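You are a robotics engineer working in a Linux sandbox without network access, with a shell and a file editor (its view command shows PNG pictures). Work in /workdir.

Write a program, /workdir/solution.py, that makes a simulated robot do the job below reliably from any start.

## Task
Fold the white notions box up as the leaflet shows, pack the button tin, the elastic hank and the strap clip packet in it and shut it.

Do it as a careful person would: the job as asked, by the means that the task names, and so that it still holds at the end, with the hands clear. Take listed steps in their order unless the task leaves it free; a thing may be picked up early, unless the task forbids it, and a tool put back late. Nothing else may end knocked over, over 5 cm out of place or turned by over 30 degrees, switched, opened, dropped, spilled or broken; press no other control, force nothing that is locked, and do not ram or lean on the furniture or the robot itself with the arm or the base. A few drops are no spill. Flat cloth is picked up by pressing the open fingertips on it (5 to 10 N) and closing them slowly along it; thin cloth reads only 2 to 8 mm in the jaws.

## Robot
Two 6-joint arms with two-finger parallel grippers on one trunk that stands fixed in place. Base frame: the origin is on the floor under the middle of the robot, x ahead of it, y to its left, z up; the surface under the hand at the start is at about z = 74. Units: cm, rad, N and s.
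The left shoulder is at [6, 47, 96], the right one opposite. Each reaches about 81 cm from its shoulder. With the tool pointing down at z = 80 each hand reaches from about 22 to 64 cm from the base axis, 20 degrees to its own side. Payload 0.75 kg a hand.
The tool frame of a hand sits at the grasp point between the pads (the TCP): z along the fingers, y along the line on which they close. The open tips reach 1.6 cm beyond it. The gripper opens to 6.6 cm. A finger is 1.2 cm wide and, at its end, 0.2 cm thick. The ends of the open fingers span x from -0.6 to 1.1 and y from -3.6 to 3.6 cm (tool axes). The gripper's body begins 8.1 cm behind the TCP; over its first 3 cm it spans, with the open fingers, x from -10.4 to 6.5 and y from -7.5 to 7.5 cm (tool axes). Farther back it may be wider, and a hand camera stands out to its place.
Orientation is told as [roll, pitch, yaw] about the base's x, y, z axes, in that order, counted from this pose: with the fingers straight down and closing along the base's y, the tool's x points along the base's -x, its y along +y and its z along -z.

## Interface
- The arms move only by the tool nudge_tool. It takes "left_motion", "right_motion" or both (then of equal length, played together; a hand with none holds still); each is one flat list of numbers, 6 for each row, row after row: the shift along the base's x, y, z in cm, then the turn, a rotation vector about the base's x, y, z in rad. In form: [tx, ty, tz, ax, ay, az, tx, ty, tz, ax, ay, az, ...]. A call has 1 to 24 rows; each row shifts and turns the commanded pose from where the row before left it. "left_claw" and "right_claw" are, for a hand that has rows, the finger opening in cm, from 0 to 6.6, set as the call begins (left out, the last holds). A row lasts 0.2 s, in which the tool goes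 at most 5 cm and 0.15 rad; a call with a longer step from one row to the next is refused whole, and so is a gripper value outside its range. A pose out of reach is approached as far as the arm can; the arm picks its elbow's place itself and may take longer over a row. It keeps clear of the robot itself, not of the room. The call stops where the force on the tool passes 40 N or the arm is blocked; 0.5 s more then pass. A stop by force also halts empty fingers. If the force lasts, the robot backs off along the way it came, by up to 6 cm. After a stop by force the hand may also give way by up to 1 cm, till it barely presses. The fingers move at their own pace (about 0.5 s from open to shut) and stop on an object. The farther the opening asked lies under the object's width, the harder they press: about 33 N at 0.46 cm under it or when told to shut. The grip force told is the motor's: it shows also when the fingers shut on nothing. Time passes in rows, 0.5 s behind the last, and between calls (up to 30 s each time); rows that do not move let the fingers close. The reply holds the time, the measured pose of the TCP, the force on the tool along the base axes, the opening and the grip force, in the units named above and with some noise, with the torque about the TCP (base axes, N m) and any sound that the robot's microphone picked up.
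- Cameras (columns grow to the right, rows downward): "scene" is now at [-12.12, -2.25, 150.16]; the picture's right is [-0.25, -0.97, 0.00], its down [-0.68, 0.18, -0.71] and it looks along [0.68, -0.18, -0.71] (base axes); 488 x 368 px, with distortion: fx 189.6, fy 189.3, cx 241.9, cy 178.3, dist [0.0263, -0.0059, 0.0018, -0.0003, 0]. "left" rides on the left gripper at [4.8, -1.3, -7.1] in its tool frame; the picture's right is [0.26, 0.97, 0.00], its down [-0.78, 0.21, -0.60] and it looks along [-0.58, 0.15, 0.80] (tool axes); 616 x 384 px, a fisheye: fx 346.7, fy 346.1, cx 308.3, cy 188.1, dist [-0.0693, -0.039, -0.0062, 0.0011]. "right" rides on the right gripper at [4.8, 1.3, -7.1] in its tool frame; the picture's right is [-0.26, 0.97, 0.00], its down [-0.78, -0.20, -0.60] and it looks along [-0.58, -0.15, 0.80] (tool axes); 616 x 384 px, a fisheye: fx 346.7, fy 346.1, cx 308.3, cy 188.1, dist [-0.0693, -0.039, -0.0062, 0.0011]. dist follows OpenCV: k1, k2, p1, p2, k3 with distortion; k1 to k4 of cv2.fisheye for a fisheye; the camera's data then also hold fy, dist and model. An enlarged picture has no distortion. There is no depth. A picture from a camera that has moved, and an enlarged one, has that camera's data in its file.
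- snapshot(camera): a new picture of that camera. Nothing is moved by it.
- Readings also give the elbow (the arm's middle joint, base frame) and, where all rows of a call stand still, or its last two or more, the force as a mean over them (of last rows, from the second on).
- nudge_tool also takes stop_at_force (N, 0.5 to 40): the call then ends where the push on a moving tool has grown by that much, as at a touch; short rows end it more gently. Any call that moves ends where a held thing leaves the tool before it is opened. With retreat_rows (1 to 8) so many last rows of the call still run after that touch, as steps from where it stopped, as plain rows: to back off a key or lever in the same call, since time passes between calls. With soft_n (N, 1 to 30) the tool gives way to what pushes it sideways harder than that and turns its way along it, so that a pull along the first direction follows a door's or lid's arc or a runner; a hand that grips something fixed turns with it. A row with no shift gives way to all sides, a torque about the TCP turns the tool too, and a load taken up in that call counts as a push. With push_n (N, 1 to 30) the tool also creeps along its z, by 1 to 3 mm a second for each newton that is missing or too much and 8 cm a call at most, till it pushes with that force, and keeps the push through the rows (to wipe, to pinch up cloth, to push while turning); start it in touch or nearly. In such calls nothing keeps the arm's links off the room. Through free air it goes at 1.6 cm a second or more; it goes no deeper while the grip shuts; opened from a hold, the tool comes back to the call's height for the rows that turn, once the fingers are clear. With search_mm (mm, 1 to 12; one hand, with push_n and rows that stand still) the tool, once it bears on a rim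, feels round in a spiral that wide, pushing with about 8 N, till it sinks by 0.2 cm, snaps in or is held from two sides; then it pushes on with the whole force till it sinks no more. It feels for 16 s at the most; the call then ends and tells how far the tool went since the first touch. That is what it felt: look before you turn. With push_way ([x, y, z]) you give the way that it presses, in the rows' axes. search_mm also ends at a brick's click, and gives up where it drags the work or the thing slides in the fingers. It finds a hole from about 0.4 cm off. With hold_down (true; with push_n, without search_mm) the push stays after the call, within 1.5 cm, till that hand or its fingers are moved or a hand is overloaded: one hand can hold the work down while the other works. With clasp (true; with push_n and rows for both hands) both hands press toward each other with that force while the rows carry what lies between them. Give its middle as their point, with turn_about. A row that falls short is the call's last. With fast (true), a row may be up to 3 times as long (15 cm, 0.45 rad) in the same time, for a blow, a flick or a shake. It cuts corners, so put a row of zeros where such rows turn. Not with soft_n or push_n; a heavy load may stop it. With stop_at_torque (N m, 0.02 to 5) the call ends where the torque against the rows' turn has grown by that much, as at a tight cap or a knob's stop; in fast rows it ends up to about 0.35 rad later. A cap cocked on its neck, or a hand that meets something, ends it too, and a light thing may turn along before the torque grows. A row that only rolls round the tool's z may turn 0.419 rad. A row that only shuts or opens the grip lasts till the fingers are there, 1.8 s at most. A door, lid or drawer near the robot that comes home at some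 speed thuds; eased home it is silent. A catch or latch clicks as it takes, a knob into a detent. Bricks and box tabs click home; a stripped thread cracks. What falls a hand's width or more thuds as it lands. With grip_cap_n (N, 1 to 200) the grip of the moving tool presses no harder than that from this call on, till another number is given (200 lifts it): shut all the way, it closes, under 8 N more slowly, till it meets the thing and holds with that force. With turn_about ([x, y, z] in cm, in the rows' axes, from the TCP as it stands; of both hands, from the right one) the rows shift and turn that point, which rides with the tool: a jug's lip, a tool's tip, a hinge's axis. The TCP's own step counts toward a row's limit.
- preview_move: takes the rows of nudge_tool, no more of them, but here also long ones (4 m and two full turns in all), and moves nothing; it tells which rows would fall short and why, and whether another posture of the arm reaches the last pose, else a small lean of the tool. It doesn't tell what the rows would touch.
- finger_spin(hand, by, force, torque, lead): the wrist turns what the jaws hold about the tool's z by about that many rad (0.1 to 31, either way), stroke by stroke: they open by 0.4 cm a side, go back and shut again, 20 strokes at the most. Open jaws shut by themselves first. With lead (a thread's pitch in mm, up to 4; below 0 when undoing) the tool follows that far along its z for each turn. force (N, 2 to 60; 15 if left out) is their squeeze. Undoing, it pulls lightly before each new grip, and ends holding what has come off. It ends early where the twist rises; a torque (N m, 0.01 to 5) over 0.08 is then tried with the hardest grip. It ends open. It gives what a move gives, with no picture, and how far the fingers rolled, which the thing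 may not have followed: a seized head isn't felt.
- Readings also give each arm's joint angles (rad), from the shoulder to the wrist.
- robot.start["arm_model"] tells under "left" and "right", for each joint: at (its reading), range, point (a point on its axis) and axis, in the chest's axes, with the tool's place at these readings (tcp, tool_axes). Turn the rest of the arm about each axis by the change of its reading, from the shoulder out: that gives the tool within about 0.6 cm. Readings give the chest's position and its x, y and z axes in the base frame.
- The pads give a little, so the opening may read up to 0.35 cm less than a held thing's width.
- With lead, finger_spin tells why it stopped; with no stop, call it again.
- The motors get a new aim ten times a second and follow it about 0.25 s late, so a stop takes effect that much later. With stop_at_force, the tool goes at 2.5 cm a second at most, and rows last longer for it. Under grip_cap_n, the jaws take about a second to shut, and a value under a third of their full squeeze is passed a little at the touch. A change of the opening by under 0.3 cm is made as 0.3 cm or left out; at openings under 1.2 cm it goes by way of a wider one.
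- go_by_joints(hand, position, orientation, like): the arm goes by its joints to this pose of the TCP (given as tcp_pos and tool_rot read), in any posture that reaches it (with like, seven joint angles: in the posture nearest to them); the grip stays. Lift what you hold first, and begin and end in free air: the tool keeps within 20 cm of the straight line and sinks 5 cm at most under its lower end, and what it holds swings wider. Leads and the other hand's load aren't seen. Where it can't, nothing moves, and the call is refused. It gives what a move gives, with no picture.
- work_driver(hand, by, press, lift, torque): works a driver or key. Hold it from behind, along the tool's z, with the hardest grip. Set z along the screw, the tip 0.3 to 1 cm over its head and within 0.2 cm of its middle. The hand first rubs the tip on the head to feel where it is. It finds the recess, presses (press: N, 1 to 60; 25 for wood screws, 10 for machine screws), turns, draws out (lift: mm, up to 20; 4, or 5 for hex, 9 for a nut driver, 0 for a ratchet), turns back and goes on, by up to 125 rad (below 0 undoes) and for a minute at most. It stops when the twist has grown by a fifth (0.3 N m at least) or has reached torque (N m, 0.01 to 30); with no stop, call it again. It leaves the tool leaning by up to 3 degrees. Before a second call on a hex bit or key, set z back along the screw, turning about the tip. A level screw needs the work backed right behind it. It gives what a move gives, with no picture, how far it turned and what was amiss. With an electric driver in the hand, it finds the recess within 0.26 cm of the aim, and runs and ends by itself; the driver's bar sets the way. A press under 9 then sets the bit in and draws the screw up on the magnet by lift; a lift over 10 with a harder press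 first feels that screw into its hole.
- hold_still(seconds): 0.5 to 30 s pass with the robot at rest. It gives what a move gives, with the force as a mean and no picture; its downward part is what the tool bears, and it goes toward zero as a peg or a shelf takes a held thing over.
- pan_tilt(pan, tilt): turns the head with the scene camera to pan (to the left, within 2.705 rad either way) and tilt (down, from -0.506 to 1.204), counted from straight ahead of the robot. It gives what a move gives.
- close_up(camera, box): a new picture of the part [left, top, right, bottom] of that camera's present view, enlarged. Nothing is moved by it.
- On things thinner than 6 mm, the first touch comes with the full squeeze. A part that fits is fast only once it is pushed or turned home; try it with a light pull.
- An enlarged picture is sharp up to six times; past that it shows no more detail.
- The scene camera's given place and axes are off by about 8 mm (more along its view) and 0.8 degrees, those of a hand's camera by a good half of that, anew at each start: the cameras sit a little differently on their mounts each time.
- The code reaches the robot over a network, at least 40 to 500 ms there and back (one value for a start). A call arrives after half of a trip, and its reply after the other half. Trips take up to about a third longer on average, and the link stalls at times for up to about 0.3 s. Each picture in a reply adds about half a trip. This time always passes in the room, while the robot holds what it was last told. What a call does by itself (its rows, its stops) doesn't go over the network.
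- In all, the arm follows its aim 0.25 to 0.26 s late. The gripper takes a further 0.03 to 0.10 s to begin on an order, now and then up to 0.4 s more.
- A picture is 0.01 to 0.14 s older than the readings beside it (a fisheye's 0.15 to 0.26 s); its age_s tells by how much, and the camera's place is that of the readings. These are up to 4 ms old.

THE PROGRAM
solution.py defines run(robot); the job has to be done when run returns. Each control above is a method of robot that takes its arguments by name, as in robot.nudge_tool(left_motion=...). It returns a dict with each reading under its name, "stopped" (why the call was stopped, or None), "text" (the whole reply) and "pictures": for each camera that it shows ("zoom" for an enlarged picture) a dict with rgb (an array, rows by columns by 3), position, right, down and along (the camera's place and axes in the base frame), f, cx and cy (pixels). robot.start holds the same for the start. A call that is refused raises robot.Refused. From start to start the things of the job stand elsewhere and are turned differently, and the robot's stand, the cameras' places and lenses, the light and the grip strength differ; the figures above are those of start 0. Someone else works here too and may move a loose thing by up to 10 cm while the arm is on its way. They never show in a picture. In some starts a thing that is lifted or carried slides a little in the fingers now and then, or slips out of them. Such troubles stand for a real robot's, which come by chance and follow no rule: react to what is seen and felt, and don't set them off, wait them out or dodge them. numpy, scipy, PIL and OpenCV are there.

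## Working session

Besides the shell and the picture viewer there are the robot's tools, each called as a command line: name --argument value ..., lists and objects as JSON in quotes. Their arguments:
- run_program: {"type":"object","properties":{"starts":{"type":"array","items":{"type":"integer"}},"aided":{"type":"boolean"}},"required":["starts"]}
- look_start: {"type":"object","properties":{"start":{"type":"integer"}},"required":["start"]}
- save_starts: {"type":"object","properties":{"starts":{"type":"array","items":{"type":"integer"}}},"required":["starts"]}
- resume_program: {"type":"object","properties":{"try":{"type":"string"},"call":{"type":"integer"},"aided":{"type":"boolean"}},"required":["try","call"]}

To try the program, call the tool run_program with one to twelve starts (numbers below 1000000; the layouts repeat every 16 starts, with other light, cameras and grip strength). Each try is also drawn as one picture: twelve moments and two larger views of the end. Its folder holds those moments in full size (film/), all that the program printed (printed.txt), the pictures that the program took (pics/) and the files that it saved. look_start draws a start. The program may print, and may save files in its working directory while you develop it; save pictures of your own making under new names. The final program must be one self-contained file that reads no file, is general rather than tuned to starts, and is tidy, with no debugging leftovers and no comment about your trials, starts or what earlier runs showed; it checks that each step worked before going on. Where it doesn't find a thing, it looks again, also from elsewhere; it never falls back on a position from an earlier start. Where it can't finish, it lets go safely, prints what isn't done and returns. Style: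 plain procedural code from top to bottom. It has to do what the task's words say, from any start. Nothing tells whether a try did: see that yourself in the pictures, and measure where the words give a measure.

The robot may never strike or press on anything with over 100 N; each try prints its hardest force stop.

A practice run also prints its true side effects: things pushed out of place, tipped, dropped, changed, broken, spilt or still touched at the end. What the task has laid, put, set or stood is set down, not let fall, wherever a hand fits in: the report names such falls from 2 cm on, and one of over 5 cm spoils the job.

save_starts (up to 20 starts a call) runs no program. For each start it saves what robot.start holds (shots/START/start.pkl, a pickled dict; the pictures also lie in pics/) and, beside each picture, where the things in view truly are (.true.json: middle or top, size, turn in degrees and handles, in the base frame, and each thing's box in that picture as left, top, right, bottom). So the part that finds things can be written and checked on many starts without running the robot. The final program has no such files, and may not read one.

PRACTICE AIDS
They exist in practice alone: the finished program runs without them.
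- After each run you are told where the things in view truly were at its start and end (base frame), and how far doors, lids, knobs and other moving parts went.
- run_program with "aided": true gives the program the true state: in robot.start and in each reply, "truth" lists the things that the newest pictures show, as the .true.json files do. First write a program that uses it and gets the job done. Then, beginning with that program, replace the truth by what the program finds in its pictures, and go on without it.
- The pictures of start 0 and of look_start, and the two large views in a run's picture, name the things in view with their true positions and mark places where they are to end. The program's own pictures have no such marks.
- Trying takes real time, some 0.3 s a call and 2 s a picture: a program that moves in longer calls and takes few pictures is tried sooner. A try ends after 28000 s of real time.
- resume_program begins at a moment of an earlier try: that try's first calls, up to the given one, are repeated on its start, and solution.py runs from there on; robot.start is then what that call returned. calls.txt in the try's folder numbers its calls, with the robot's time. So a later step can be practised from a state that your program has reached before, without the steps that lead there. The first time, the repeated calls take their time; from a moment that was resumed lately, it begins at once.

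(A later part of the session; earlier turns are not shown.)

resume_program --try "010_start10" --call 18 --aided true

```text
start 10: the program ran to its end; ended at 97 s after 52 calls; force stops 0; side effects: notions box is still touched; picture: runs/011_start10/film.png
truly, at the start (base frame, cm): white notions box middle [40.4, 8.5, 74.1], turned 180.0 degrees; button tin middle [33.7, 36.0, 75.0], turned -88.0 degrees; white notions box inside top [40.4, 8.3, 74.3], turned 180.0 degrees; elastic hank middle [44.0, 38.2, 74.9], turned -96.0 degrees; strap clip packet middle [42.7, -33.1, 75.0], turned -77.0 degrees; white notions box inner wall middle [40.4, 24.2, 74.1], turned to 0.0 degrees (shut 90.0, open 0.0); white notions box wall top middle [40.4, 21.8, 74.1], turned to -0.0 degrees (shut 90.0, open 0.0); white notions box front wall middle [40.4, 19.3, 74.1], turned to -0.0 degrees (shut 90.0, open 0.0); white notions box right front ear middle [30.1, 19.5, 74.1], turned to -0.0 degrees (shut 90.0, open 0.0); white notions box left front ear middle [50.7, 19.5, 74.1], turned to -0.0 degrees (shut 90.0, open 0.0); white notions box right back ear middle [30.1, -2.3, 74.1], turned to 0.0 degrees (shut 90.0, open 0.0); white notions box right side middle [30.1, 8.5, 74.1], turned to 0.0 degrees (shut 90.0, open 0.0); white notions box right lid wing middle [31.0, -12.9, 74.1], turned to 0.0 degrees (shut 90.0, open 0.0); white notions box back wall middle [40.4, -2.4, 74.1], turned to -0.0 degrees (shut 90.0, open 0.0); white notions box lid middle [40.4, -12.7, 74.1], turned to 0.0 degrees (shut 90.0, open 0.0); white notions box left side middle [50.7, 8.4, 74.1], turned to 0.0 degrees (shut 90.0, open 0.0)
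truly, at the end (base frame, cm): white notions box middle [40.8, 8.2, 74.1], turned 180.0 degrees; button tin middle [33.7, 36.0, 75.0], turned -88.0 degrees; white notions box inside top [40.8, 8.1, 74.3], turned 180.0 degrees; elastic hank middle [44.0, 38.2, 74.9], turned -96.0 degrees; white notions box right side middle [30.4, 8.3, 74.1], turned to 0.0 degrees (shut 90.0, open 0.0); white notions box front wall middle [40.8, 19.1, 74.1], turned to 0.0 degrees (shut 90.0, open 0.0); white notions box left side middle [51.1, 8.2, 74.1], turned to 0.0 degrees (shut 90.0, open 0.0); white notions box wall top middle [40.8, 21.5, 74.2], turned to -0.0 degrees (shut 90.0, open 0.0); white notions box right back ear middle [30.4, -2.5, 74.2], turned to 0.0 degrees (shut 90.0, open 0.0); white notions box left front ear middle [51.1, 19.2, 74.2], turned to 0.0 degrees (shut 90.0, open 0.0); white notions box back wall middle [40.7, -2.6, 74.1], turned to 0.0 degrees (shut 90.0, open 0.0); white notions box inner wall middle [40.8, 24.0, 74.2], turned to -0.0 degrees (shut 90.0, open 0.0); white notions box right front ear middle [30.5, 19.3, 74.2], turned to 0.0 degrees (shut 90.0, open 0.0); white notions box left back ear middle [51.0, -2.6, 74.2], turned to 0.0 degrees (shut 90.0, open 0.0); white notions box right lid wing middle [31.3, -13.1, 74.2], turned to -0.0 degrees (shut 90.0, open 0.0); white notions box lid middle [40.6, -12.9, 74.2], turned to -0.0 degrees (shut 90.0, open 0.0)
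truly, parts that move: white notions box inner wall turns from 90 (shut) to 0 (open) degrees: 0 at the start, 0 to 0 on the way, -0 at the end; white notions box wall top turns from 90 (shut) to 0 (open) degrees: -0 at the start, -0 to -0 on the way, -0 at the end; white notions box front wall turns from 90 (shut) to 0 (open) degrees: -0 at the start, -0 to -0 on the way, 0 at the end; white notions box right front ear turns from 90 (shut) to 0 (open) degrees: -0 at the start, -0 to -0 on the way, 0 at the end; white notions box left front ear turns from 90 (shut) to 0 (open) degrees: -0 at the start, -0 to -0 on the way, 0 at the end; white notions box right back ear turns from 90 (shut) to 0 (open) degrees: 0 at the start, 0 to 0 on the way, 0 at the end; white notions box right side turns from 90 (shut) to 0 (open) degrees: 0 at the start, 0 to 0 on the way, 0 at the end; white notions box right lid wing turns from 90 (shut) to 0 (open) degrees: 0 at the start, 0 to 0 on the way, -0 at the end
94 3.95 1.13] off [ 0. -0.  0.] F [ 4. -3. -6.] w 0.0
[24] 0.6 left tip [3.22 3.87 1.16] off [ 0.22 -0.13  0.56] F [-3.  2.  3.] w 0.0
[25] 0.3 left tip [3.15 3.94 0.73] off [ 0.15 -0.06  0.43] F [-6.  2.  4.] w 0.0
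[26] 0 left tip [3.12 3.98 0.43] off [ 0.13 -0.02  0.43] F [-6.  4.  4.] w 0.0
[27] -0.3 left tip [3.3  3.83 0.36] off [ 0.3  -0.18  0.66] F [-7.  5.  6.] w 0.0
[32] fit  right share 1.00 n 225 sur 1.3 place [40.74  8.37] -0.8 
[35]  right tip [-12.84  -2.89   0.96] off [-0.  0. -0.] F [-3. -6.  3.] w 6.6
[36] (-12.9, 0.3) right tip [-12.83  -2.96   0.32] off [0.07 0.04 0.02] F [1. 2. 2.] w 6.6
[37] (-12.9, 0) right tip [-12.85  -2.98   0.12] off [0.05 0.02 0.12] F [-1. -2.  6.] w 6.59
[38] (-12.9, -0.15) right tip [-12.85  -2.97   0.12] off [0.05 0.03 0.27] F [-2. -2.  8.] w 6.59
[39] (-12.5, -0.1) right tip [-12.86  -2.98   0.12] off [-0.36  0.02  0.22] F [ -6. -14.   6.] w 6.6
[40] (-12.2, 0) right tip [-12.85  -2.98   0.11] off [-0.65  0.02  0.11] F [ -7. -15.   6.] w 6.6
[41] (-11.95, 0) right tip [-12.84  -2.98   0.11] off [-0.89  0.02  0.11] F [ -8. -16.   6.] w 6.6
[42] (-11.95, 0.4) right tip [-12.22  -3.3    0.16] off [-0.27 -0.3  -0.24] F [-1. -4. -3.] w 6.6
[43]   | box [40.7, 8.3, 74.1] 180.0 0
[44] (-11.9, 0.8) right tip [-12.24  -3.25   0.28] off [-0.33 -0.25 -0.52] F [-1. -2. -4.] w 6.6
[45]   | box [40.7, 8.3, 74.1] 180.0 0
[46] (-11.8, 1.2) right tip [-12.16  -3.35   0.37] off [-0.35 -0.35 -0.83] F [ 1.  2. -6.] w 6.6
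[47]   | box [40.7, 8.3, 74.1] 180.0 0
[48] 60 right tip [-10.09  -3.32   1.91] off [-0.31 -0.32 -0.76] F [-2. -4. -4.] w 6.6
[49] pushed  | box [40.7, 8.3, 74.1] 180.0 0
[51] free  | box [40.7, 8.3, 74.1] 180.0 0
[52] 90 right tip [-8.36 -3.18  2.87] off [-0.06 -0.18 -0.28] F [ -8. -16.   1.] w 6.6
[53] pushed  | box [40.7, 8.3, 74.1] 180.0 0
[55] free  | box [40.7, 8.3, 74.1] 180.0 0
[56] 110 right tip [-7.35 -3.16  2.83] off [-0.09 -0.16 -0.19] F [ -8. -17.   2.] w 6.6
[57] pushed  | box [40.7, 8.3, 74.1] 180.0 0
[59] free  | box [40.8, 8.2, 74.1] 180.0 0
[60] 130 right tip [-6.37 -3.21  2.31] off [-0.04 -0.21 -0.24] F [ -7. -16.   3.] w 6.6
[61] pushed  | box [40.8, 8.2, 74.1] 180.0 0
[63] free  | box [40.8, 8.2, 74.1] 180.0 0
[64] 150 right tip [-5.69 -3.14  1.6 ] off [-0.06 -0.14 -0.18] F [ -8. -16.   4.] w 6.6
[65] pushed  | box [40.8, 8.2, 74.1] 180.0 0
[67] free  | box [40.8, 8.2, 74.1] 180.0 0
[69] later  | box [40.8, 8.2, 74.1] 180.0 0
[70] fit  right share 1.00 n 191 sur 1.5 place [40.82  8.35] -0.9
```

```bash
cd /workdir; ls; ls src dev runs; wc -l src/*.py dev/*.py; cat build.sh
```

```text
__pycache__
build.sh
dev
mont.py
pics
runs
shots
solution.py
src
start0
tmp
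dev:
armerr.pkl
armerr.py
armfit.py
boxposes.npy
dbg.py
e1.py
e2.py
e3.py
e4.py
e5.py
e6.py
finger.pkl
fitdims.py
fitfinger.py
kin.py
lib0.py
model.py
ortho.py
plot.py
tips.py
vision.py

runs:
002_start1
003_start12
004_start10
005_start10
006_start10
007_start10
008_start10
008_start14
008_start8
009_start10
009_start3
010_start10
011_start10

src:
a_base.py
b_model.py
c_arm.py
d_vision.py
   69 src/a_base.py
  144 src/b_model.py
  197 src/c_arm.py
  249 src/d_vision.py
   39 dev/armerr.py
   30 dev/armfit.py
   65 dev/dbg.py
   16 dev/e1.py
   19 dev/e2.py
   29 dev/e3.py
   17 dev/e4.py
    3 dev/e5.py
   21 dev/e6.py
   27 dev/fitdims.py
   63 dev/fitfinger.py
   24 dev/kin.py
   84 dev/lib0.py
   90 dev/model.py
   21 dev/ortho.py
   14 dev/plot.py
   22 dev/tips.py
   52 dev/vision.py
 1295 total
#!/bin/bash
cd /workdir; cat src/*.py dev/dbg.py $1 > solution.py; python3 -m py_compile solution.py
```

```bash
cd /workdir; cat src/a_base.py src/b_model.py src/c_arm.py
```

```text
"""Fold the notions box, pack it and shut it.

Lengths are in cm, fold angles in degrees. In the box's own frame x points away from the robot,
y towards the double front wall and z up; the lid lies on the side of negative y.
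"""
from types import SimpleNamespace

import cv2
import numpy as np
from scipy.ndimage import map_coordinates
from scipy.spatial import ConvexHull
from scipy.spatial.transform import Rotation

HANDS = ('left', 'right')
UP = np.array([0.0, 0.0, 1.0])
S = SimpleNamespace()


class Trouble(Exception):
    """A step can't be finished."""


# ---------------------------------------------------------------- geometry

def unit(v):
    return np.asarray(v, float) / np.linalg.norm(v)


def turn(vector):
    return Rotation.from_rotvec(vector).as_matrix()


def turn_vector(matrix):
    return Rotation.from_matrix(matrix).as_rotvec()


def wrap(angle):
    return (angle + np.pi) % (2 * np.pi) - np.pi


def tool_axes(fingers, closing):
    """Tool axes for fingers that point one way and close, as nearly as they can, along another."""
    z = unit(fingers)
    y = unit(np.asarray(closing, float) - z * np.dot(closing, z))
    return np.column_stack([np.cross(y, z), y, z])


def inside(points, outline):
    """Which of the points lie in the polygon."""
    a = np.asarray(outline, float)
    b = np.roll(a, -1, axis=0)
    x, y = points[:, :1], points[:, 1:2]
    crosses = (a[:, 1] > y) != (b[:, 1] > y)
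    at = a[:, 0] + (y - a[:, 1]) * (b[:, 0] - a[:, 0]) / (b[:, 1] - a[:, 1] + 1e-12)
    return (crosses & (x < at)).sum(1) % 2 == 1


def mirror(points):
    return [(-x, y) for x, y in points[::-1]]


def both(half):
    return half + mirror(half)


def block(xs, ys, zs):
    return [(x, y, z) for x in xs for y in ys for z in zs]


# ---------------------------------------------------------------- the box

TABLE = 74.0
HALF = 0.15
SIDE = [(8.15, -8.35), (12.35, -8.35), (12.35, 8.35), (8.15, 8.35)]
FRONT_EAR = [(8.4, 8.32), (12.2, 8.32), (12.2, 11.78), (11.18, 13.8), (8.4, 13.8)]
BACK_EAR = [(8.4, -13.28), (11.2, -13.28), (12.18, -11.3), (12.18, -8.33), (8.4, -8.33)]
WING = [(7.7, -28.5), (11.15, -27.15), (11.15, -17.32), (10.52, -16.05), (9.83, -14.95), (9.07, -14.11),
        (8.35, -13.65), (7.7, -13.5)]
INNER_WALL = [(7.8, 13.63), (7.5, 17.6), (6.16, 17.6), (6.02, 17.9), (2.9, 17.9), (2.72, 17.6)]
SLOT = [(2.65, 8.15), (6.25, 8.15), (6.25, 7.72), (2.65, 7.72)]

# Each panel of the flat blank: the panel it hangs on, a point of its crease, the way it runs from there, its outline.
PANELS = {
    'floor': (None, (0, 0), (0, 0), both([(8.15, -8.68), (8.15, 8.65)])),
    'far side': ('floor', (8.15, 0), (1, 0), SIDE),
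    'near side': ('floor', (-8.15, 0), (-1, 0), mirror(SIDE)),
    'far front ear': ('far side', (10.3, 8.32), (0, 1), FRONT_EAR),
    'near front ear': ('near side', (-10.3, 8.32), (0, 1), mirror(FRONT_EAR)),
    'far back ear': ('far side', (10.3, -8.33), (0, -1), BACK_EAR),
    'near back ear': ('near side', (-10.3, -8.33), (0, -1), mirror(BACK_EAR)),
    'front wall': ('floor', (0, 8.65), (0, 1), both([(8.22, 8.65), (8.22, 12.95)])),
    'wall top': ('front wall', (0, 12.95), (0, 1), both([(7.8, 12.95), (7.8, 13.63)])),
    'inner wall': ('wall top', (0, 13.63), (0, 1), both(INNER_WALL)),
    'back wall': ('floor', (0, -8.68), (0, -1), both([(8.1, -12.98), (8.1, -8.68)])),
    'lid': ('back wall', (0, -12.98), (0, -1), both([(7.7, -29.28), (7.7, -12.98)])),
    'far wing': ('lid', (7.7, -21), (1, 0), WING),
    'near wing': ('lid', (-7.7, -21), (-1, 0), mirror(WING)),
    'flap': ('lid', (0, -29.28), (0, -1), both([(6.05, -32.6), (7.16, -29.28)])),
}
NAMES = list(PANELS)
PIVOT = np.array([[*PANELS[n][1], 0.0] for n in NAMES])
HINGE = np.array([[PANELS[n][2][1], -PANELS[n][2][0], 0.0] for n in NAMES])


def ancestors(name):
    return [] if name is None else [name] + ancestors(PANELS[name][0])


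CARRIES = np.array([[hinge in ancestors(panel) for hinge in NAMES] for panel in NAMES])


def cut_edges(step=0.35):
    """Points on the blank's cut edges: their panels, their places and the outward directions."""
    found = []
    loops = [(k, PANELS[n][3]) for k, n in enumerate(NAMES)] + [(0, SLOT), (0, mirror(SLOT))]
    for number, (k, outline) in enumerate(loops):
        for a, b in zip(np.array(outline), np.roll(outline, -1, axis=0)):
            length = np.linalg.norm(b - a)
            out = np.array([b[1] - a[1], a[0] - b[0]]) / length
            count = int(length / step + 0.3)
            for p in a + np.outer((np.arange(count) + 0.5) / max(count, 1), b - a):
                joined = any(inside((p + 0.08 * out)[None], PANELS[n][3])[0] for n in NAMES)
                if number >= len(NAMES) or not joined:
                    found.append([k, *p, 0, *out, 0])
    found = np.array(found)
    return found[:, 0].astype(int), found[:, 1:4], found[:, 4:7]


EDGE_PANEL, EDGE_AT, EDGE_OUT = cut_edges()


def panel_frames(place, folds):
    """The rotations and offsets that carry the flat panels into the base frame (folds in rad)."""
    turns = turn(HINGE * folds[:, None])
    Rs, ts = [turn(UP * place[2])], [np.array([place[0], place[1], TABLE + HALF])]
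    for k in range(1, len(NAMES)):
        parent = NAMES.index(PANELS[NAMES[k]][0])
        Rs.append(Rs[parent] @ turns[k])
        ts.append(ts[parent] + Rs[parent] @ (PIVOT[k] - turns[k] @ PIVOT[k]))
    return np.array(Rs), np.array(ts)


def carried(frames, panels, points):
    return np.einsum('nij,nj->ni', frames[0][panels], points) + frames[1][panels]


def seen_edges(frames, eye):
    """The edge points on the faces that are turned to the eye, and which of them no panel hides."""
    Rs, ts = frames
    face = np.sign(np.einsum('ki,ki->k', Rs[:, :, 2], eye - ts))
    local = EDGE_AT + np.outer(face[EDGE_PANEL] * HALF, UP)
    points = carried(frames, EDGE_PANEL, local)
    sight = eye - points
    seen = np.abs(np.einsum('ni,ni->n', Rs[EDGE_PANEL, :, 2], sight)) > 0.12 * np.linalg.norm(sight, axis=1)
    for k, name in enumerate(NAMES):
        a, e = (points - ts[k]) @ Rs[k], (eye - ts[k]) @ Rs[k]
        for level in (-HALF, HALF):
            t = (level - a[:, 2]) / (e[2] - a[:, 2])
            hit = a + t[:, None] * (e - a)
            seen &= ~((t > 1e-4) & (t < 1) & (EDGE_PANEL != k) & inside(hit, PANELS[name][3]))
    return local, seen


# ---------------------------------------------------------------- what is believed

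# One vector holds the box's place, its folds, both arms' joint offsets and the head camera's error.
PLACE = slice(0, 3)
FOLDS = slice(3, 18)
OFFSET = {'left': slice(18, 24), 'right': slice(24, 30)}
HEAD = slice(30, 36)


def reset_belief():
    S.x = np.zeros(36)
    joints = np.radians([2.5, 0.6, 0.8, 5, 3, 4])
    S.cov = np.diag(np.r_[10, 10, 1, np.full(15, 0.004), joints, joints, 0.8, 0.8, 0.8, 0.015, 0.015, 0.015] ** 2)


def fold(name):
    return np.degrees(S.x[FOLDS][NAMES.index(name)])


def fold_doubt(name):
    return np.degrees(np.sqrt(np.diag(S.cov)[FOLDS][NAMES.index(name)]))


def expect(name, angle, doubt):
    """Forget what was seen of a fold and take it to be at about this angle."""
    k = FOLDS.start + NAMES.index(name)
    S.x[k] = np.radians(angle)
    S.cov[k, :] = S.cov[:, k] = 0
    S.cov[k, k] = np.radians(doubt) ** 2


def loosen(shift, folds=0.0):
    """Allow for the box having slid, and its folds having changed, by about this much."""
    S.cov[PLACE, PLACE] += np.diag([shift, shift, shift / 10]) ** 2
    S.cov[FOLDS, FOLDS] += np.diag((np.abs(S.x[FOLDS]) > 0.1) * np.radians(folds)) ** 2


def box_axes():
    return turn(UP * S.x[2])


def at_box(point):
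    """A point of the box's frame, whose z counts from the table, in the base frame."""
    return box_axes() @ np.asarray(point, float) + [S.x[0], S.x[1], TABLE]


def in_box(point):
    return (np.asarray(point, float) - [S.x[0], S.x[1], TABLE]) @ box_axes()


# ---------------------------------------------------------------- the arms

TIP = np.array([0.3, 0.0, 1.6])
FINGER = [(x, y, z) for z, xs, ys in ((1.6, (-0.2, 0.8), (0.0, 0.2)), (-3.7, (-2.05, 2.15), (0.45, 2.1)),
                                      (-5.4, (-2.75, 3.25), (0.6, 2.8)), (-8.0, (-2.15, 2.65), (0.6, 2.8)))
          for x in xs for y in ys]
HAND_BODY = [block((-2.3, 2.8), (-7.7, 7.7), (-11, -8)), block((-3, 3.5), (-3, 3), (-22, -8)),
             block((-10.5, 0), (-2.8, 2.8), (-15.5, -9.5)), block((2, 6.3), (-2.6, 2.6), (-9.5, -5.8))]
STICTION = np.radians([0.12, 0.58, 0.4, 0.25, 0.3, 0.15])
OPEN = 6.6


def load_arm(hand):
    model = S.robot.start['arm_model'][hand]
    used = [k for k, axis in enumerate(model['axis']) if np.any(axis)]
    chest = np.array(S.robot.start['chest position'])
    return SimpleNamespace(
        used=used, at=np.array(model['at'])[used], range=np.array(model['range'])[used],
        axis=np.array([unit(model['axis'][k]) for k in used]), point=np.array(model['point'])[used] + chest,
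        tcp=np.array(model['tcp']) + chest, axes=Rotation.from_matrix(np.array(model['tool_axes']).T).as_matrix(),
        aim=None, lead=np.zeros(6), slack=np.zeros(6), mount=None)


def chain(hand, q):
    """The TCP, the tool axes, and the joints' axes and points at these joint angles."""
    arm = S.arm[hand]
    R, t, axes, points = np.eye(3), np.zeros(3), [], []
    for axis, point, T in zip(arm.axis, arm.point, turn(arm.axis * (q - arm.at)[:, None])):
        axes.append(R @ axis)
        points.append(R @ point + t)
        t, R = t + R @ (point - T @ point), R @ T
    return R @ arm.tcp + t, R @ arm.axes, np.array(axes), np.array(points)


def solve_joints(hand, pose, q):
    """Joint angles near q for a pose of the TCP, and by how much they miss it."""
    low, high = S.arm[hand].range.T
    for _ in range(50):
        p, R, axes, points = chain(hand, q)
        miss = np.r_[pose[0] - p, 20 * turn_vector(pose[1] @ R.T)]
        if np.abs(miss).max() < 2e-3:
            break
        J = np.vstack([np.cross(axes, p - points).T, 20 * axes.T])
        step = np.linalg.solve(J.T @ J + 0.1 * np.eye(6), J.T @ miss)
        q = np.clip(q + step / max(1.0, np.abs(step).max() / 0.3), low + 0.12, high - 0.12)
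    return q, np.abs(miss).max()


def posture(hand, pose):
    """Joint angles for a pose anywhere in reach, with the wrist not flipped; None if there are none."""
    for roll in (0.0, 2.0, -2.0):
        q, miss = solve_joints(hand, pose, np.array([0.7, 0.5, 1.2, 0.0, 1.2, roll]))
        if miss < 0.02 and abs(q[3]) < 2.0:
            return q
    return None


def read_pose(hand):
    angles = Rotation.from_euler('xyz', S.reading[hand + '_tool_rot']).as_matrix()
    return np.array(S.reading[hand + '_tcp_pos'], float), angles @ np.diag([-1.0, 1.0, -1.0])


def read_joints(hand):
    """The motors' joint angles, worked out from the pose reading, which is the finer one."""
    return solve_joints(hand, read_pose(hand), np.array(S.reading[hand + '_joint angles'])[S.arm[hand].used])[0]


def offset(hand):
    return S.x[OFFSET[hand]] + S.arm[hand].slack


def pose_now(hand):
    """Where the TCP truly is."""
    return chain(hand, read_joints(hand) + offset(hand))[:2]


def pose_aimed(hand):
    """Where the TCP would be if nothing were in its way."""
    return chain(hand, S.arm[hand].aim + offset(hand))[:2]


def tip_now(hand, point=TIP):
    p, R = pose_now(hand)
    return p + R @ point


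def opening(hand):
    return S.reading[hand + '_grip_width']


def note(reply):
    if 'left_tcp_pos' in reply:
        S.reading = reply
    return reply


def in_free_air(hand):
    """Take the arm to have got where it was sent."""
    S.arm[hand].aim = read_joints(hand)


def drive(paths, claws=None, **options):
    """Play paths of true joint angles, one set to a row, leading each joint by its friction.

    Returns why the motion was stopped, or None.
    """
    count = max(len(path) for path in paths.values())
    for first in range(0, count, 24):
        call = dict(options)
        for hand, path in paths.items():
            arm, rows = S.arm[hand], []
            p, R = chain(hand, arm.aim + arm.lead)[:2]
            for k in range(first, min(first + 24, count)):
                aim = path[min(k, len(path) - 1)] - offset(hand)
                arm.lead = np.clip(arm.lead + 5 * (aim - arm.aim), -STICTION, STICTION)
                arm.aim = aim
                p_next, R_next = chain(hand, aim + arm.lead)[:2]
                rows += [*(p_next - p), *turn_vector(R_next @ R.T)]
                p, R = p_next, R_next
            call[hand + '_motion'] = [float(v) for v in rows]
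            if claws and hand in claws:
                call[hand + '_claw'] = float(claws[hand])
        stopped = note(S.robot.nudge_tool(**call))['stopped']
        if stopped:
            for hand in HANDS:
                in_free_air(hand)
                S.arm[hand].lead = np.zeros(6)
            return stopped
    return None


def line_path(hand, poses, pace):
    """Joint angles along straight lines through the poses, at this many cm to a row."""
    q = S.arm[hand].aim + offset(hand)
    p, R = chain(hand, q)[:2]
    path = []
    for p_next, R_next in poses:
        swing = turn_vector(R_next @ R.T)
        count = max(1, int(np.ceil(max(np.linalg.norm(p_next - p) / pace, np.linalg.norm(swing) / min(0.11, 0.1 * pace)))))
        for t in np.arange(1, count + 1) / count:
            q, miss = solve_joints(hand, (p + t * (p_next - p), turn(t * swing) @ R), q)
            if miss > 0.5:
                raise Trouble(f'the {hand} hand does not reach {np.round(p_next, 1)}')
            path.append(q)
        p, R = p_next, R_next
    return path


def glide(hand, poses, pace=1.0, claw=None, **options):
    return drive({hand: line_path(hand, poses, pace)}, None if claw is None else {hand: claw}, **options)


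def shift(hand, by, pace=1.0, **options):
    p, R = pose_aimed(hand)
    return glide(hand, [(p + by, R)], pace, **options)


def settle(hand, pose, within=0.12, tries=3):
    """Correct the hand, which touches nothing, until it stands at the pose."""
    for _ in range(tries):
        in_free_air(hand)
        p, R = pose_now(hand)
        if np.linalg.norm(pose[0] - p) < within and np.linalg.norm(turn_vector(pose[1] @ R.T)) < 0.03:
            return
        glide(hand, [pose], 1.5)
    in_free_air(hand)


def joint_path(hand, pose):
    """Joint angles from here to a pose, with all joints turning evenly."""
    goal = posture(hand, pose)
    if goal is None:
        raise Trouble(f'the {hand} hand does not reach {np.round(pose[0], 1)}')
    start = S.arm[hand].aim + offset(hand)
    fine = [chain(hand, start + t * (goal - start))[:2] for t in np.linspace(0, 1, 11)]
    rate = max(max(np.linalg.norm(b[0] - a[0]) / 3.5, np.linalg.norm(turn_vector(b[1] @ a[1].T)) / 0.115)
               for a, b in zip(fine, fine[1:]))
    count = max(1, int(np.ceil(10 * rate)))
    return [start + (goal - start) * k / count for k in range(1, count + 1)]


def travel(poses, claws=None):
    """Swing one or both hands through free air."""
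    for hand in poses:
        in_free_air(hand)
    stopped = drive({hand: joint_path(hand, pose) for hand, pose in poses.items()}, claws)
    for hand in poses:
        in_free_air(hand)
    return stopped


def box_pose(point, fingers, closing, on_hand=TIP):
    """The pose that puts a point of the hand at a point of the box, with directions in the box's frame."""
    R = box_axes() @ tool_axes(fingers, closing)
    return at_box(point) - R @ on_hand, R
```

```bash
cd /workdir; cat src/d_vision.py dev/dbg.py dev/e6.py
```

```text
# ---------------------------------------------------------------- cameras

MOUNT_AT = np.array([4.82, 1.28, -7.09])
MOUNT_AXES = np.array([[-0.2560, 0.9667, 0.0], [-0.7758, -0.2054, -0.5966], [-0.5767, -0.1528, 0.8026]]).T


def project(cam, points):
    """Pixels of points of the base frame."""
    d = np.atleast_2d(points) - cam['position']
    x, y, z = d @ cam['right'], d @ cam['down'], d @ cam['along']
    k = cam.get('dist')
    if cam.get('model') == 'fisheye':
        r = np.hypot(x, y) + 1e-12
        t = np.minimum(np.arctan2(r, z), 1.25)
        scale = t * (1 + k[0] * t ** 2 + k[1] * t ** 4 + k[2] * t ** 6 + k[3] * t ** 8) / r
        u, v = x * scale, y * scale
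    else:
        u, v = x / z, y / z
        if cam.get('model') == 'radial':
            r2 = u * u + v * v
            scale = 1 + k[0] * r2 + k[1] * r2 ** 2 + k[4] * r2 ** 3
            u, v = (u * scale + 2 * k[2] * u * v + k[3] * (r2 + 2 * u * u),
                    v * scale + k[2] * (r2 + 2 * v * v) + 2 * k[3] * u * v)
    return np.column_stack([cam['cx'] + cam['f'] * u, cam['cy'] + cam.get('fy', cam['f']) * v])


def placed(picture, position, axes):
    return dict(picture, position=position, right=axes[:, 0], down=axes[:, 1], along=axes[:, 2])


def in_view(cam, points, border=4):
    rows, cols = cam['rgb'].shape[:2]
    u, v = project(cam, points).T
    d = points - cam['position']
    ahead = d @ cam['along'] > 0.52 * np.linalg.norm(d, axis=1)
    return ahead & (u > border) & (u < cols - 1 - border) & (v > border) & (v < rows - 1 - border)


def hidden_by(solid, eye, points, margin):
    """Which of the sight lines to the points pass through the convex solid."""
    planes = ConvexHull(solid).equations
    start = planes[:, :3] @ eye + planes[:, 3] - margin
    rate = (points - eye) @ planes[:, :3].T
    t = -start / np.where(np.abs(rate) < 1e-9, 1e-9, rate)
    return np.where(rate < 0, t, 0).max(1).clip(0) < np.where(rate >= 0, t, 1).min(1).clip(None, 1)


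def finger_solids(width):
    return [np.array([(x, side * (y + width / 2), z) for x, y, z in FINGER]) for side in (-1, 1)]


def robot_solids(hand):
    """Convex pieces of an arm and its hand, as they stand now."""
    p, R, _, points = chain(hand, read_joints(hand) + offset(hand))
    solids = [np.array(s) @ R.T + p for s in finger_solids(opening(hand)) + HAND_BODY]
    cube = np.array(block((-4, 4), (-4, 4), (-4, 4)))
    return solids + [np.vstack([points[a] + cube, points[b] + cube]) for a, b in ((1, 2), (2, 4))]


def shade(picture, blur=0.7):
    return np.log(cv2.GaussianBlur(picture['rgb'].astype(np.float32).mean(2), (0, 0), blur) + 8)


def find_edges(image, at, normal, reach):
    """Along each normal, the best step from light to dark: its offset, its height and its light side."""
    offsets = np.arange(-reach - 2, reach + 2.1, 0.5)
    q = at[:, None] + offsets[None, :, None] * normal[:, None]
    line = map_coordinates(image, [q[..., 1], q[..., 0]], order=1, mode='nearest')
    drop, offsets = line[:, :-4] - line[:, 4:], offsets[2:-2]
    peak = (drop[:, 1:-1] >= drop[:, :-2]) & (drop[:, 1:-1] >= drop[:, 2:])
    k = (peak * np.minimum(drop[:, 1:-1], 0.35) * np.exp(-0.5 * (offsets[1:-1] / reach) ** 2)).argmax(1) + 1
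    i = np.arange(len(k))
    a, b, c = drop[i, k - 1], drop[i, k], drop[i, k + 1]
    between = 0.5 * np.clip(0.5 * (a - c) / (a - 2 * b + c - 1e-9), -1, 1)
    return offsets[k] + between, b * peak[i, k - 1], line[i, k - 1]


def edge_normals(cam, points, along, out):
    """Pixels of edge points and the normals there that point to the outer side."""
    at = project(cam, points)
    tangent = project(cam, points + 0.01 * along) - at
    normal = np.column_stack([tangent[:, 1], -tangent[:, 0]]) / (np.linalg.norm(tangent, axis=1)[:, None] + 1e-12)
    return at, normal * np.sign(((project(cam, points + 0.01 * out) - at) * normal).sum(1))[:, None]


def finger_edges(width):
    """Points on the outline of the open fingertips in the tool frame, and the ways along and into them."""
    points, along, inward = [], [], []
    for side in (-1, 1):
        for start, way, length, into in (((0.785, width / 2 + 0.2, 1.6), (0.229, 0.349, -1), 2.6, (-1, 0, 0)),
                                         ((-0.183, width / 2, 1.6), (-0.344, 0.09, -1), 2.6, (0, 1, 0)),
                                         ((-0.183, width / 2, 1.6), (1, 0, 0), 0.97, (0, 1, 0))):
            flip = np.array([1, side, 1])
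            for t in np.arange(0.15, length - 0.1, 0.12):
                points.append(flip * (np.array(start) + t * np.array(way)))
                along.append(flip * way)
                inward.append(flip * into)
    return np.array(points), np.array(along), np.array(inward)


def find_mount(hand, picture):
    """Where the hand's camera sits, from the outline of the open fingers; None if that isn't clear."""
    flip = np.diag([1.0, 1.0 if hand == 'right' else -1.0, 1.0])
    axes = flip @ MOUNT_AXES @ np.diag([flip[1, 1], 1.0, 1.0])
    points, along, inward = finger_edges(opening(hand))
    image = shade(picture)
    prior = np.diag(1 / np.array([0.3, 0.3, 0.7, 0.005, 0.005, 0.007]) ** 2)

    def camera(e):
        return placed(picture, flip @ MOUNT_AT + axes @ e[:3], axes @ turn(e[3:]))

    best = (0.6, None)
    for depth in (0.0, 1.0, -1.0):
        e = np.array([0, 0, depth, 0, 0, 0])
        for reach in (30, 18, 10, 5, 3, 2):
            at, normal = edge_normals(camera(e), points, along, inward)
            found, height, _ = find_edges(image, at, normal, reach)
            target, scale = at + found[:, None] * normal, max(0.5, reach / 4)
            for _ in range(3):
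                miss, *nudged = [((project(camera(e + d), points) - target) * normal).sum(1)
                                 for d in [np.zeros(6), *(1e-5 * np.eye(6))]]
                J = (np.array(nudged) - miss).T / 1e-5
                weight = (height > 0.12) / (scale ** 2 + miss ** 2)
                e = e - np.linalg.solve(J.T @ (weight[:, None] * J) + prior, J.T @ (weight * miss) + prior @ e)
        share = np.mean((height > 0.12) & (np.abs(miss) < 1))
        if share > best[0]:
            best = (share, (camera(e)['position'], axes @ turn(e[3:])))
    return best[1]


def take(camera):
    """A picture, with what is needed to work out where it was taken from."""
    picture = dict(note(S.robot.snapshot(camera=camera))['pictures'][camera], source=camera)
    picture['solids'] = [s for hand in HANDS if hand != camera for s in robot_solids(hand)]
    if camera == 'scene':
        S.overview = picture
    else:
        picture.update(joints=read_joints(camera), width=opening(camera))
    return picture


def take_close(centre, half_width):
    """An enlarged picture from the head camera, round a point of the base frame."""
    cam = camera_of(S.overview, S.x)[0]
    u, v = project(cam, centre)[0]
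    w = half_width * cam['f'] / ((centre - cam['position']) @ cam['along'])
    rows, cols = cam['rgb'].shape[:2]
    u, v = np.clip(u, w, cols - w), np.clip(v, 0.75 * w, rows - 0.75 * w)
    box = [int(u - w), int(v - 0.75 * w), int(u + w), int(v + 0.75 * w)]
    picture = dict(note(S.robot.close_up(camera='scene', box=box))['pictures']['zoom'], source='scene')
    picture['solids'] = [s for hand in HANDS for s in robot_solids(hand)]
    return picture


def camera_of(picture, x, slack=0.0):
    """The camera of a picture as it truly stood, the own fingers before it, and the axes of its errors."""
    hand = picture['source']
    if hand == 'scene':
        position = picture['position'] + x[HEAD][:3]
        axes = turn(x[HEAD][3:]) @ np.column_stack([picture['right'], picture['down'], picture['along']])
        return placed(picture, position, axes), [], (np.eye(3), np.tile(position, (3, 1)))
    p, R, axes, points = chain(hand, picture['joints'] + x[OFFSET[hand]] + slack)
    at, mount = S.arm[hand].mount
    return placed(picture, p + R @ at, R @ mount), [s @ R.T + p for s in finger_solids(picture['width'])], (axes, points)


# ---------------------------------------------------------------- seeing the box

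SLACK = np.radians([0.12, 0.15, 0.25, 0.25, 0.3, 0.3])


def box_edges(picture, x, slack, margin):
    """The visible edge points: their numbers, places on their panels, pixels and outward normals."""
    cam, fingers, _ = camera_of(picture, x, slack)
    frames = panel_frames(x[PLACE], x[FOLDS])
    local, seen = seen_edges(frames, cam['position'])
    points = carried(frames, EDGE_PANEL, local)
    seen &= in_view(cam, points)
    for solid in fingers:
        seen &= ~hidden_by(solid, cam['position'], points, margin)
    for solid in picture['solids']:
        seen &= ~hidden_by(solid, cam['position'], points, margin + 0.2)
    which = np.flatnonzero(seen)
    Rs = frames[0][EDGE_PANEL[which]]
    out = np.einsum('nij,nj->ni', Rs, EDGE_OUT[which])
    return (which, local[which], *edge_normals(cam, points[which], np.cross(out, Rs[:, :, 2]), out))


def edge_rates(picture, x, slack, which, local, normal):
    """Pixels of edge points, how they move along their normals with each unknown, and pixels per cm."""
    cam, _, (axes, pivots) = camera_of(picture, x, slack)
    frames = panel_frames(x[PLACE], x[FOLDS])
    panels = EDGE_PANEL[which]
    points = carried(frames, panels, local)
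    at = project(cam, points)
    slope = np.column_stack([((project(cam, points + 1e-3 * e) - at) * normal).sum(1) * 1e3 for e in np.eye(3)])

    def about(axes, pivots):
        return np.einsum('nki,ni->nk', np.cross(axes[None], points[:, None] - pivots[None]), slope)

    J = np.zeros((len(points), len(x) + 6))
    J[:, :2] = slope[:, :2]
    J[:, 2:3] = about(UP[None], frames[1][:1])
    hinges = np.einsum('kij,kj->ki', frames[0], HINGE)
    J[:, FOLDS] = about(hinges, carried(frames, np.arange(len(NAMES)), PIVOT)) * CARRIES[panels]
    if picture['source'] == 'scene':
        J[:, HEAD] = -np.hstack([slope, about(axes, pivots)])
    else:
        J[:, OFFSET[picture['source']]] = J[:, -6:] = -about(axes, pivots)
    return at, J, np.linalg.norm(slope, axis=1)


def fit_box(picture, start, reach):
    """Fit the belief to a picture from a first guess, searching this many pixels for each edge."""
    size = len(S.x)
    mean = np.r_[S.x, np.zeros(6)]
    prior = np.zeros((size + 6, size + 6))
    prior[:size, :size] = np.linalg.inv(S.cov)
    prior[size:, size:] = np.diag(SLACK ** -2)
    z = np.r_[start, np.zeros(6)]
    image = shade(picture)
    lit = np.percentile(image, 97) - 1.2
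    fit = SimpleNamespace(share=0.0, count=0, picture=picture)
    for reach in [r for r in (40, 30, 20, 12, 8, 5, 3, 2, 2) if r <= reach]:
        which, local, at, normal = box_edges(picture, z[:size], z[size:], 0.1 + 0.01 * reach)
        if len(which) < 25:
            return fit
        found, height, light = find_edges(image, at, normal, reach)
        target, clear = at + found[:, None] * normal, (height > 0.12) & (light > lit)
        for _ in range(3):
            at, J, zoom = edge_rates(picture, z[:size], z[size:], which, local, normal)
            miss = ((at - target) * normal).sum(1)
            spread = np.hypot(max(0.4, reach / 4), 0.025 * zoom)
            weight = clear / (spread ** 2 + miss ** 2) / 6
            information = J.T @ (weight[:, None] * J) + prior
            z = z - np.linalg.solve(information, J.T @ (weight * miss) + prior @ (z - mean))
    fit.x, fit.slack, fit.cov = z[:size], z[size:], np.linalg.inv(information)[:size, :size]
    fit.which, fit.at, fit.good = which, at, clear & (np.abs(miss) < 2 * spread)
    fit.share, fit.count = fit.good.mean(), fit.good.sum()
    fit.surprise = np.sqrt((z - mean) @ prior @ (z - mean))
    return fit


def accept(fit):
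    S.x, S.cov = fit.x, fit.cov
    if fit.picture['source'] != 'scene':
        S.arm[fit.picture['source']].slack = fit.slack


import pickle, time
np.set_printoptions(precision=2, suppress=True, linewidth=200)
TN={'far side':'left side','near side':'right side','far front ear':'left front ear','near front ear':'right front ear','far back ear':'left back ear','near back ear':'right back ear','far wing':'left lid wing','near wing':'right lid wing','flap':'lid flap'}
D=SimpleNamespace(truth={},fresh=set(),n=0,calls=0)
_note=note
def note(r):
    D.calls+=1
    if r.get('truth') and r.get('pictures'):
        D.fresh=set()
        for t in r['truth']:
            n=t['name'].replace('white notions box','B'); D.truth[n]=t; D.fresh.add(n)
    if r.get('stopped'): print('   STOP',r['stopped'][:150])
    for l in r.get('text','').split('\n'):
        if l and not l.startswith(('left_','right_','time_s','chest','head','left joints','right joints')) and l!='taken' and 'times; it has' not in l and not r.get('stopped'): print('   TEXT',l[:200])
    return _note(r)
def tfold(n):
    t=D.truth.get('B '+TN.get(n,n)); return t['now'] if t else 0.0
def tplace():
    t=D.truth['B']; return np.array([t['centre'][0],t['centre'][1],wrap(np.radians(t['yaw']-180))])
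def angles(tag=''):
    if 'B' not in D.truth: return
    t=D.truth['B']
    print(f'[{D.calls-1}]',tag,' '.join(f"{n.replace(' ','_')}={tfold(n):.0f}{'' if 'B '+TN.get(n,n) in D.fresh else '?'}" for n in NAMES[1:] if abs(tfold(n))>.9),'| box',t['centre'],t['yaw'],t['tilt'])
def use_truth(doubt=1.0):
    for n in NAMES[1:]:
        if abs(tfold(n))>1 or abs(fold(n))>1: expect(n,tfold(n),doubt if 'B '+TN.get(n,n) in D.fresh else 6)
def show(h,tag='',pt=TIP):
    p,R=pose_now(h); a=pose_aimed(h)
    print(f"[{D.calls-1}] {tag} {h} tip",in_box(p+R@pt),'off',(p+R@pt-a[0]-a[1]@pt)@box_axes(),'F',np.array(S.reading[h+'_force']).round(0),'w',opening(h))
def overlay(fit,name=None):
    im=fit.picture['rgb'][:,:,::-1].copy()
    if fit.count:
        for u,g in zip(fit.at,fit.good): cv2.circle(im,tuple(u.round().astype(int)),1,(0,0,255) if g else (255,128,0),-1)
    D.n+=1; cv2.imwrite(f'ov_{D.calls-1:03d}_{name or fit.picture["source"]}.jpg',im)
def report(fit,tag=''):
    overlay(fit)
    if fit.count: print(f'[{D.calls-1}] fit',tag,fit.picture['source'],f'share {fit.share:.2f} n {fit.count} sur {fit.surprise:.1f} place',fit.x[:2],f'{np.degrees(fit.x[2]):.1f}',' '.join(f"{n.replace(' ','_')}={np.degrees(fit.x[FOLDS][k]):.0f}" for k,n in enumerate(NAMES) if abs(fit.x[FOLDS][k])>.03))
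    else: print('fit failed',tag)
def peek(pt=(0,0,2),half=14,tag=''):
    p=take_close(at_box(pt),half); angles(tag); return p
def dlook(h,reach=12,tag=''):
    p=take(h); use_truth(); f=fit_box(p,S.x,reach); report(f,tag)
    if f.share>.5: accept(f)
    return f
def setup(robot):
    S.robot=robot; note(robot.start); reset_belief(); S.arm={h:load_arm(h) for h in HANDS}
    for h in HANDS: in_free_air(h)
def save_state(name='state'):
    pickle.dump((S.x,S.cov,S.arm,{k:v for k,v in S.__dict__.items() if k not in('robot','reading','x','cov','arm')},D.truth,D.calls),open(f'{name}.pkl','wb'))
def load_state(robot,path):
    S.robot=robot; S.x,S.cov,S.arm,rest,D.truth,D.calls=pickle.load(open(path,'rb')); S.__dict__.update(rest); D.calls-=1; note(robot.start)
def dcalib(robot):
    setup(robot)
    travel({h:(np.array([28,36*s,100.]),tool_axes([0,0,-1],[0,1,0])) for h,s in (('left',1),('right',-1))})
    note(robot.pan_tilt(pan=0.0,tilt=0.9)); take('scene')
    S.x[PLACE]=tplace()
    f=fit_box(take_close(at_box([0,-7,0]),32),S.x,30); report(f); accept(f)
    for h,s in (('left',1),('right',-1)):
        for k,(pt,fi,cl) in enumerate((([-3,4*s-3,10],[.2,-.35*s,-1],[s,.6,0]),([-6,6*s-4,8],[.05,-.1*s,-1],[0,1,0]),([0,4*s-4,8],[.3,-.5*s,-1],[s,-.4,0]))):
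            travel({h:box_pose(pt,fi,cl)})
            p=take(h)
            if k==0: S.arm[h].mount=find_mount(h,p); print(S.arm[h].mount[0])
            f=fit_box(p,S.x,40); report(f); accept(f)
        travel({h:box_pose([-6,22*s,18],[0,0,-1],[s,.6,0])})
        print(h,np.degrees(S.x[OFFSET[h]]))
def run(robot):
    load_state(robot,'/workdir/runs/010_start10/state.pkl')
    hold=lambda z: box_pose([3,4,z],[.15,-.45,-1],[1,0,0])
    F=np.array([.3,3.3,1.6])
    edge=lambda x,z: box_pose([x,-3,z],[.3,.1,-1],[-1,0,0],F)
    travel({'left':hold(4),'right':edge(-12.9,4)},{'left':0,'right':6.6})
    glide('left',[hold(1.2)]); settle('left',hold(1.2)); show('left')
    for z in (.6,.3,0,-.3):
        glide('left',[hold(z)]); show('left',z)
    glide('right',[edge(-12.9,.8)]); settle('right',edge(-12.9,.8)); loosen(.2); dlook('right'); settle('right',edge(-12.9,.8));show('right','',F)
    for x,z in ((-12.9,.3),(-12.9,0),(-12.9,-.15),(-12.5,-.1),(-12.2,0),(-11.95,0),(-11.95,.4),(-11.9,.8),(-11.8,1.2)):
        glide('right',[edge(x,z)]); show('right',(x,z),F)
        if z>0.35: peek((-10,-3,1),12)
    def on(th,r=3.0):
        t=np.radians(th); return edge(-8.15-r*np.cos(t)-.15*np.sin(t),.15+r*np.sin(t)-.15*np.cos(t))
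    last=20
    for th in (60,90,110,130,150):
        glide('right',[on(a) for a in range(last+10,th+1,10)],.6); show('right',th,F); peek((-10,-3,1),12,'pushed')
        last=max(th-70,20)
        glide('right',[on(a) for a in range(th-10,last-1,-10)],.6); peek((-10,-3,1),12,'free')
    note(robot.hold_still(seconds=20)); peek((-10,-3,1),12,'later'); dlook('right')
```

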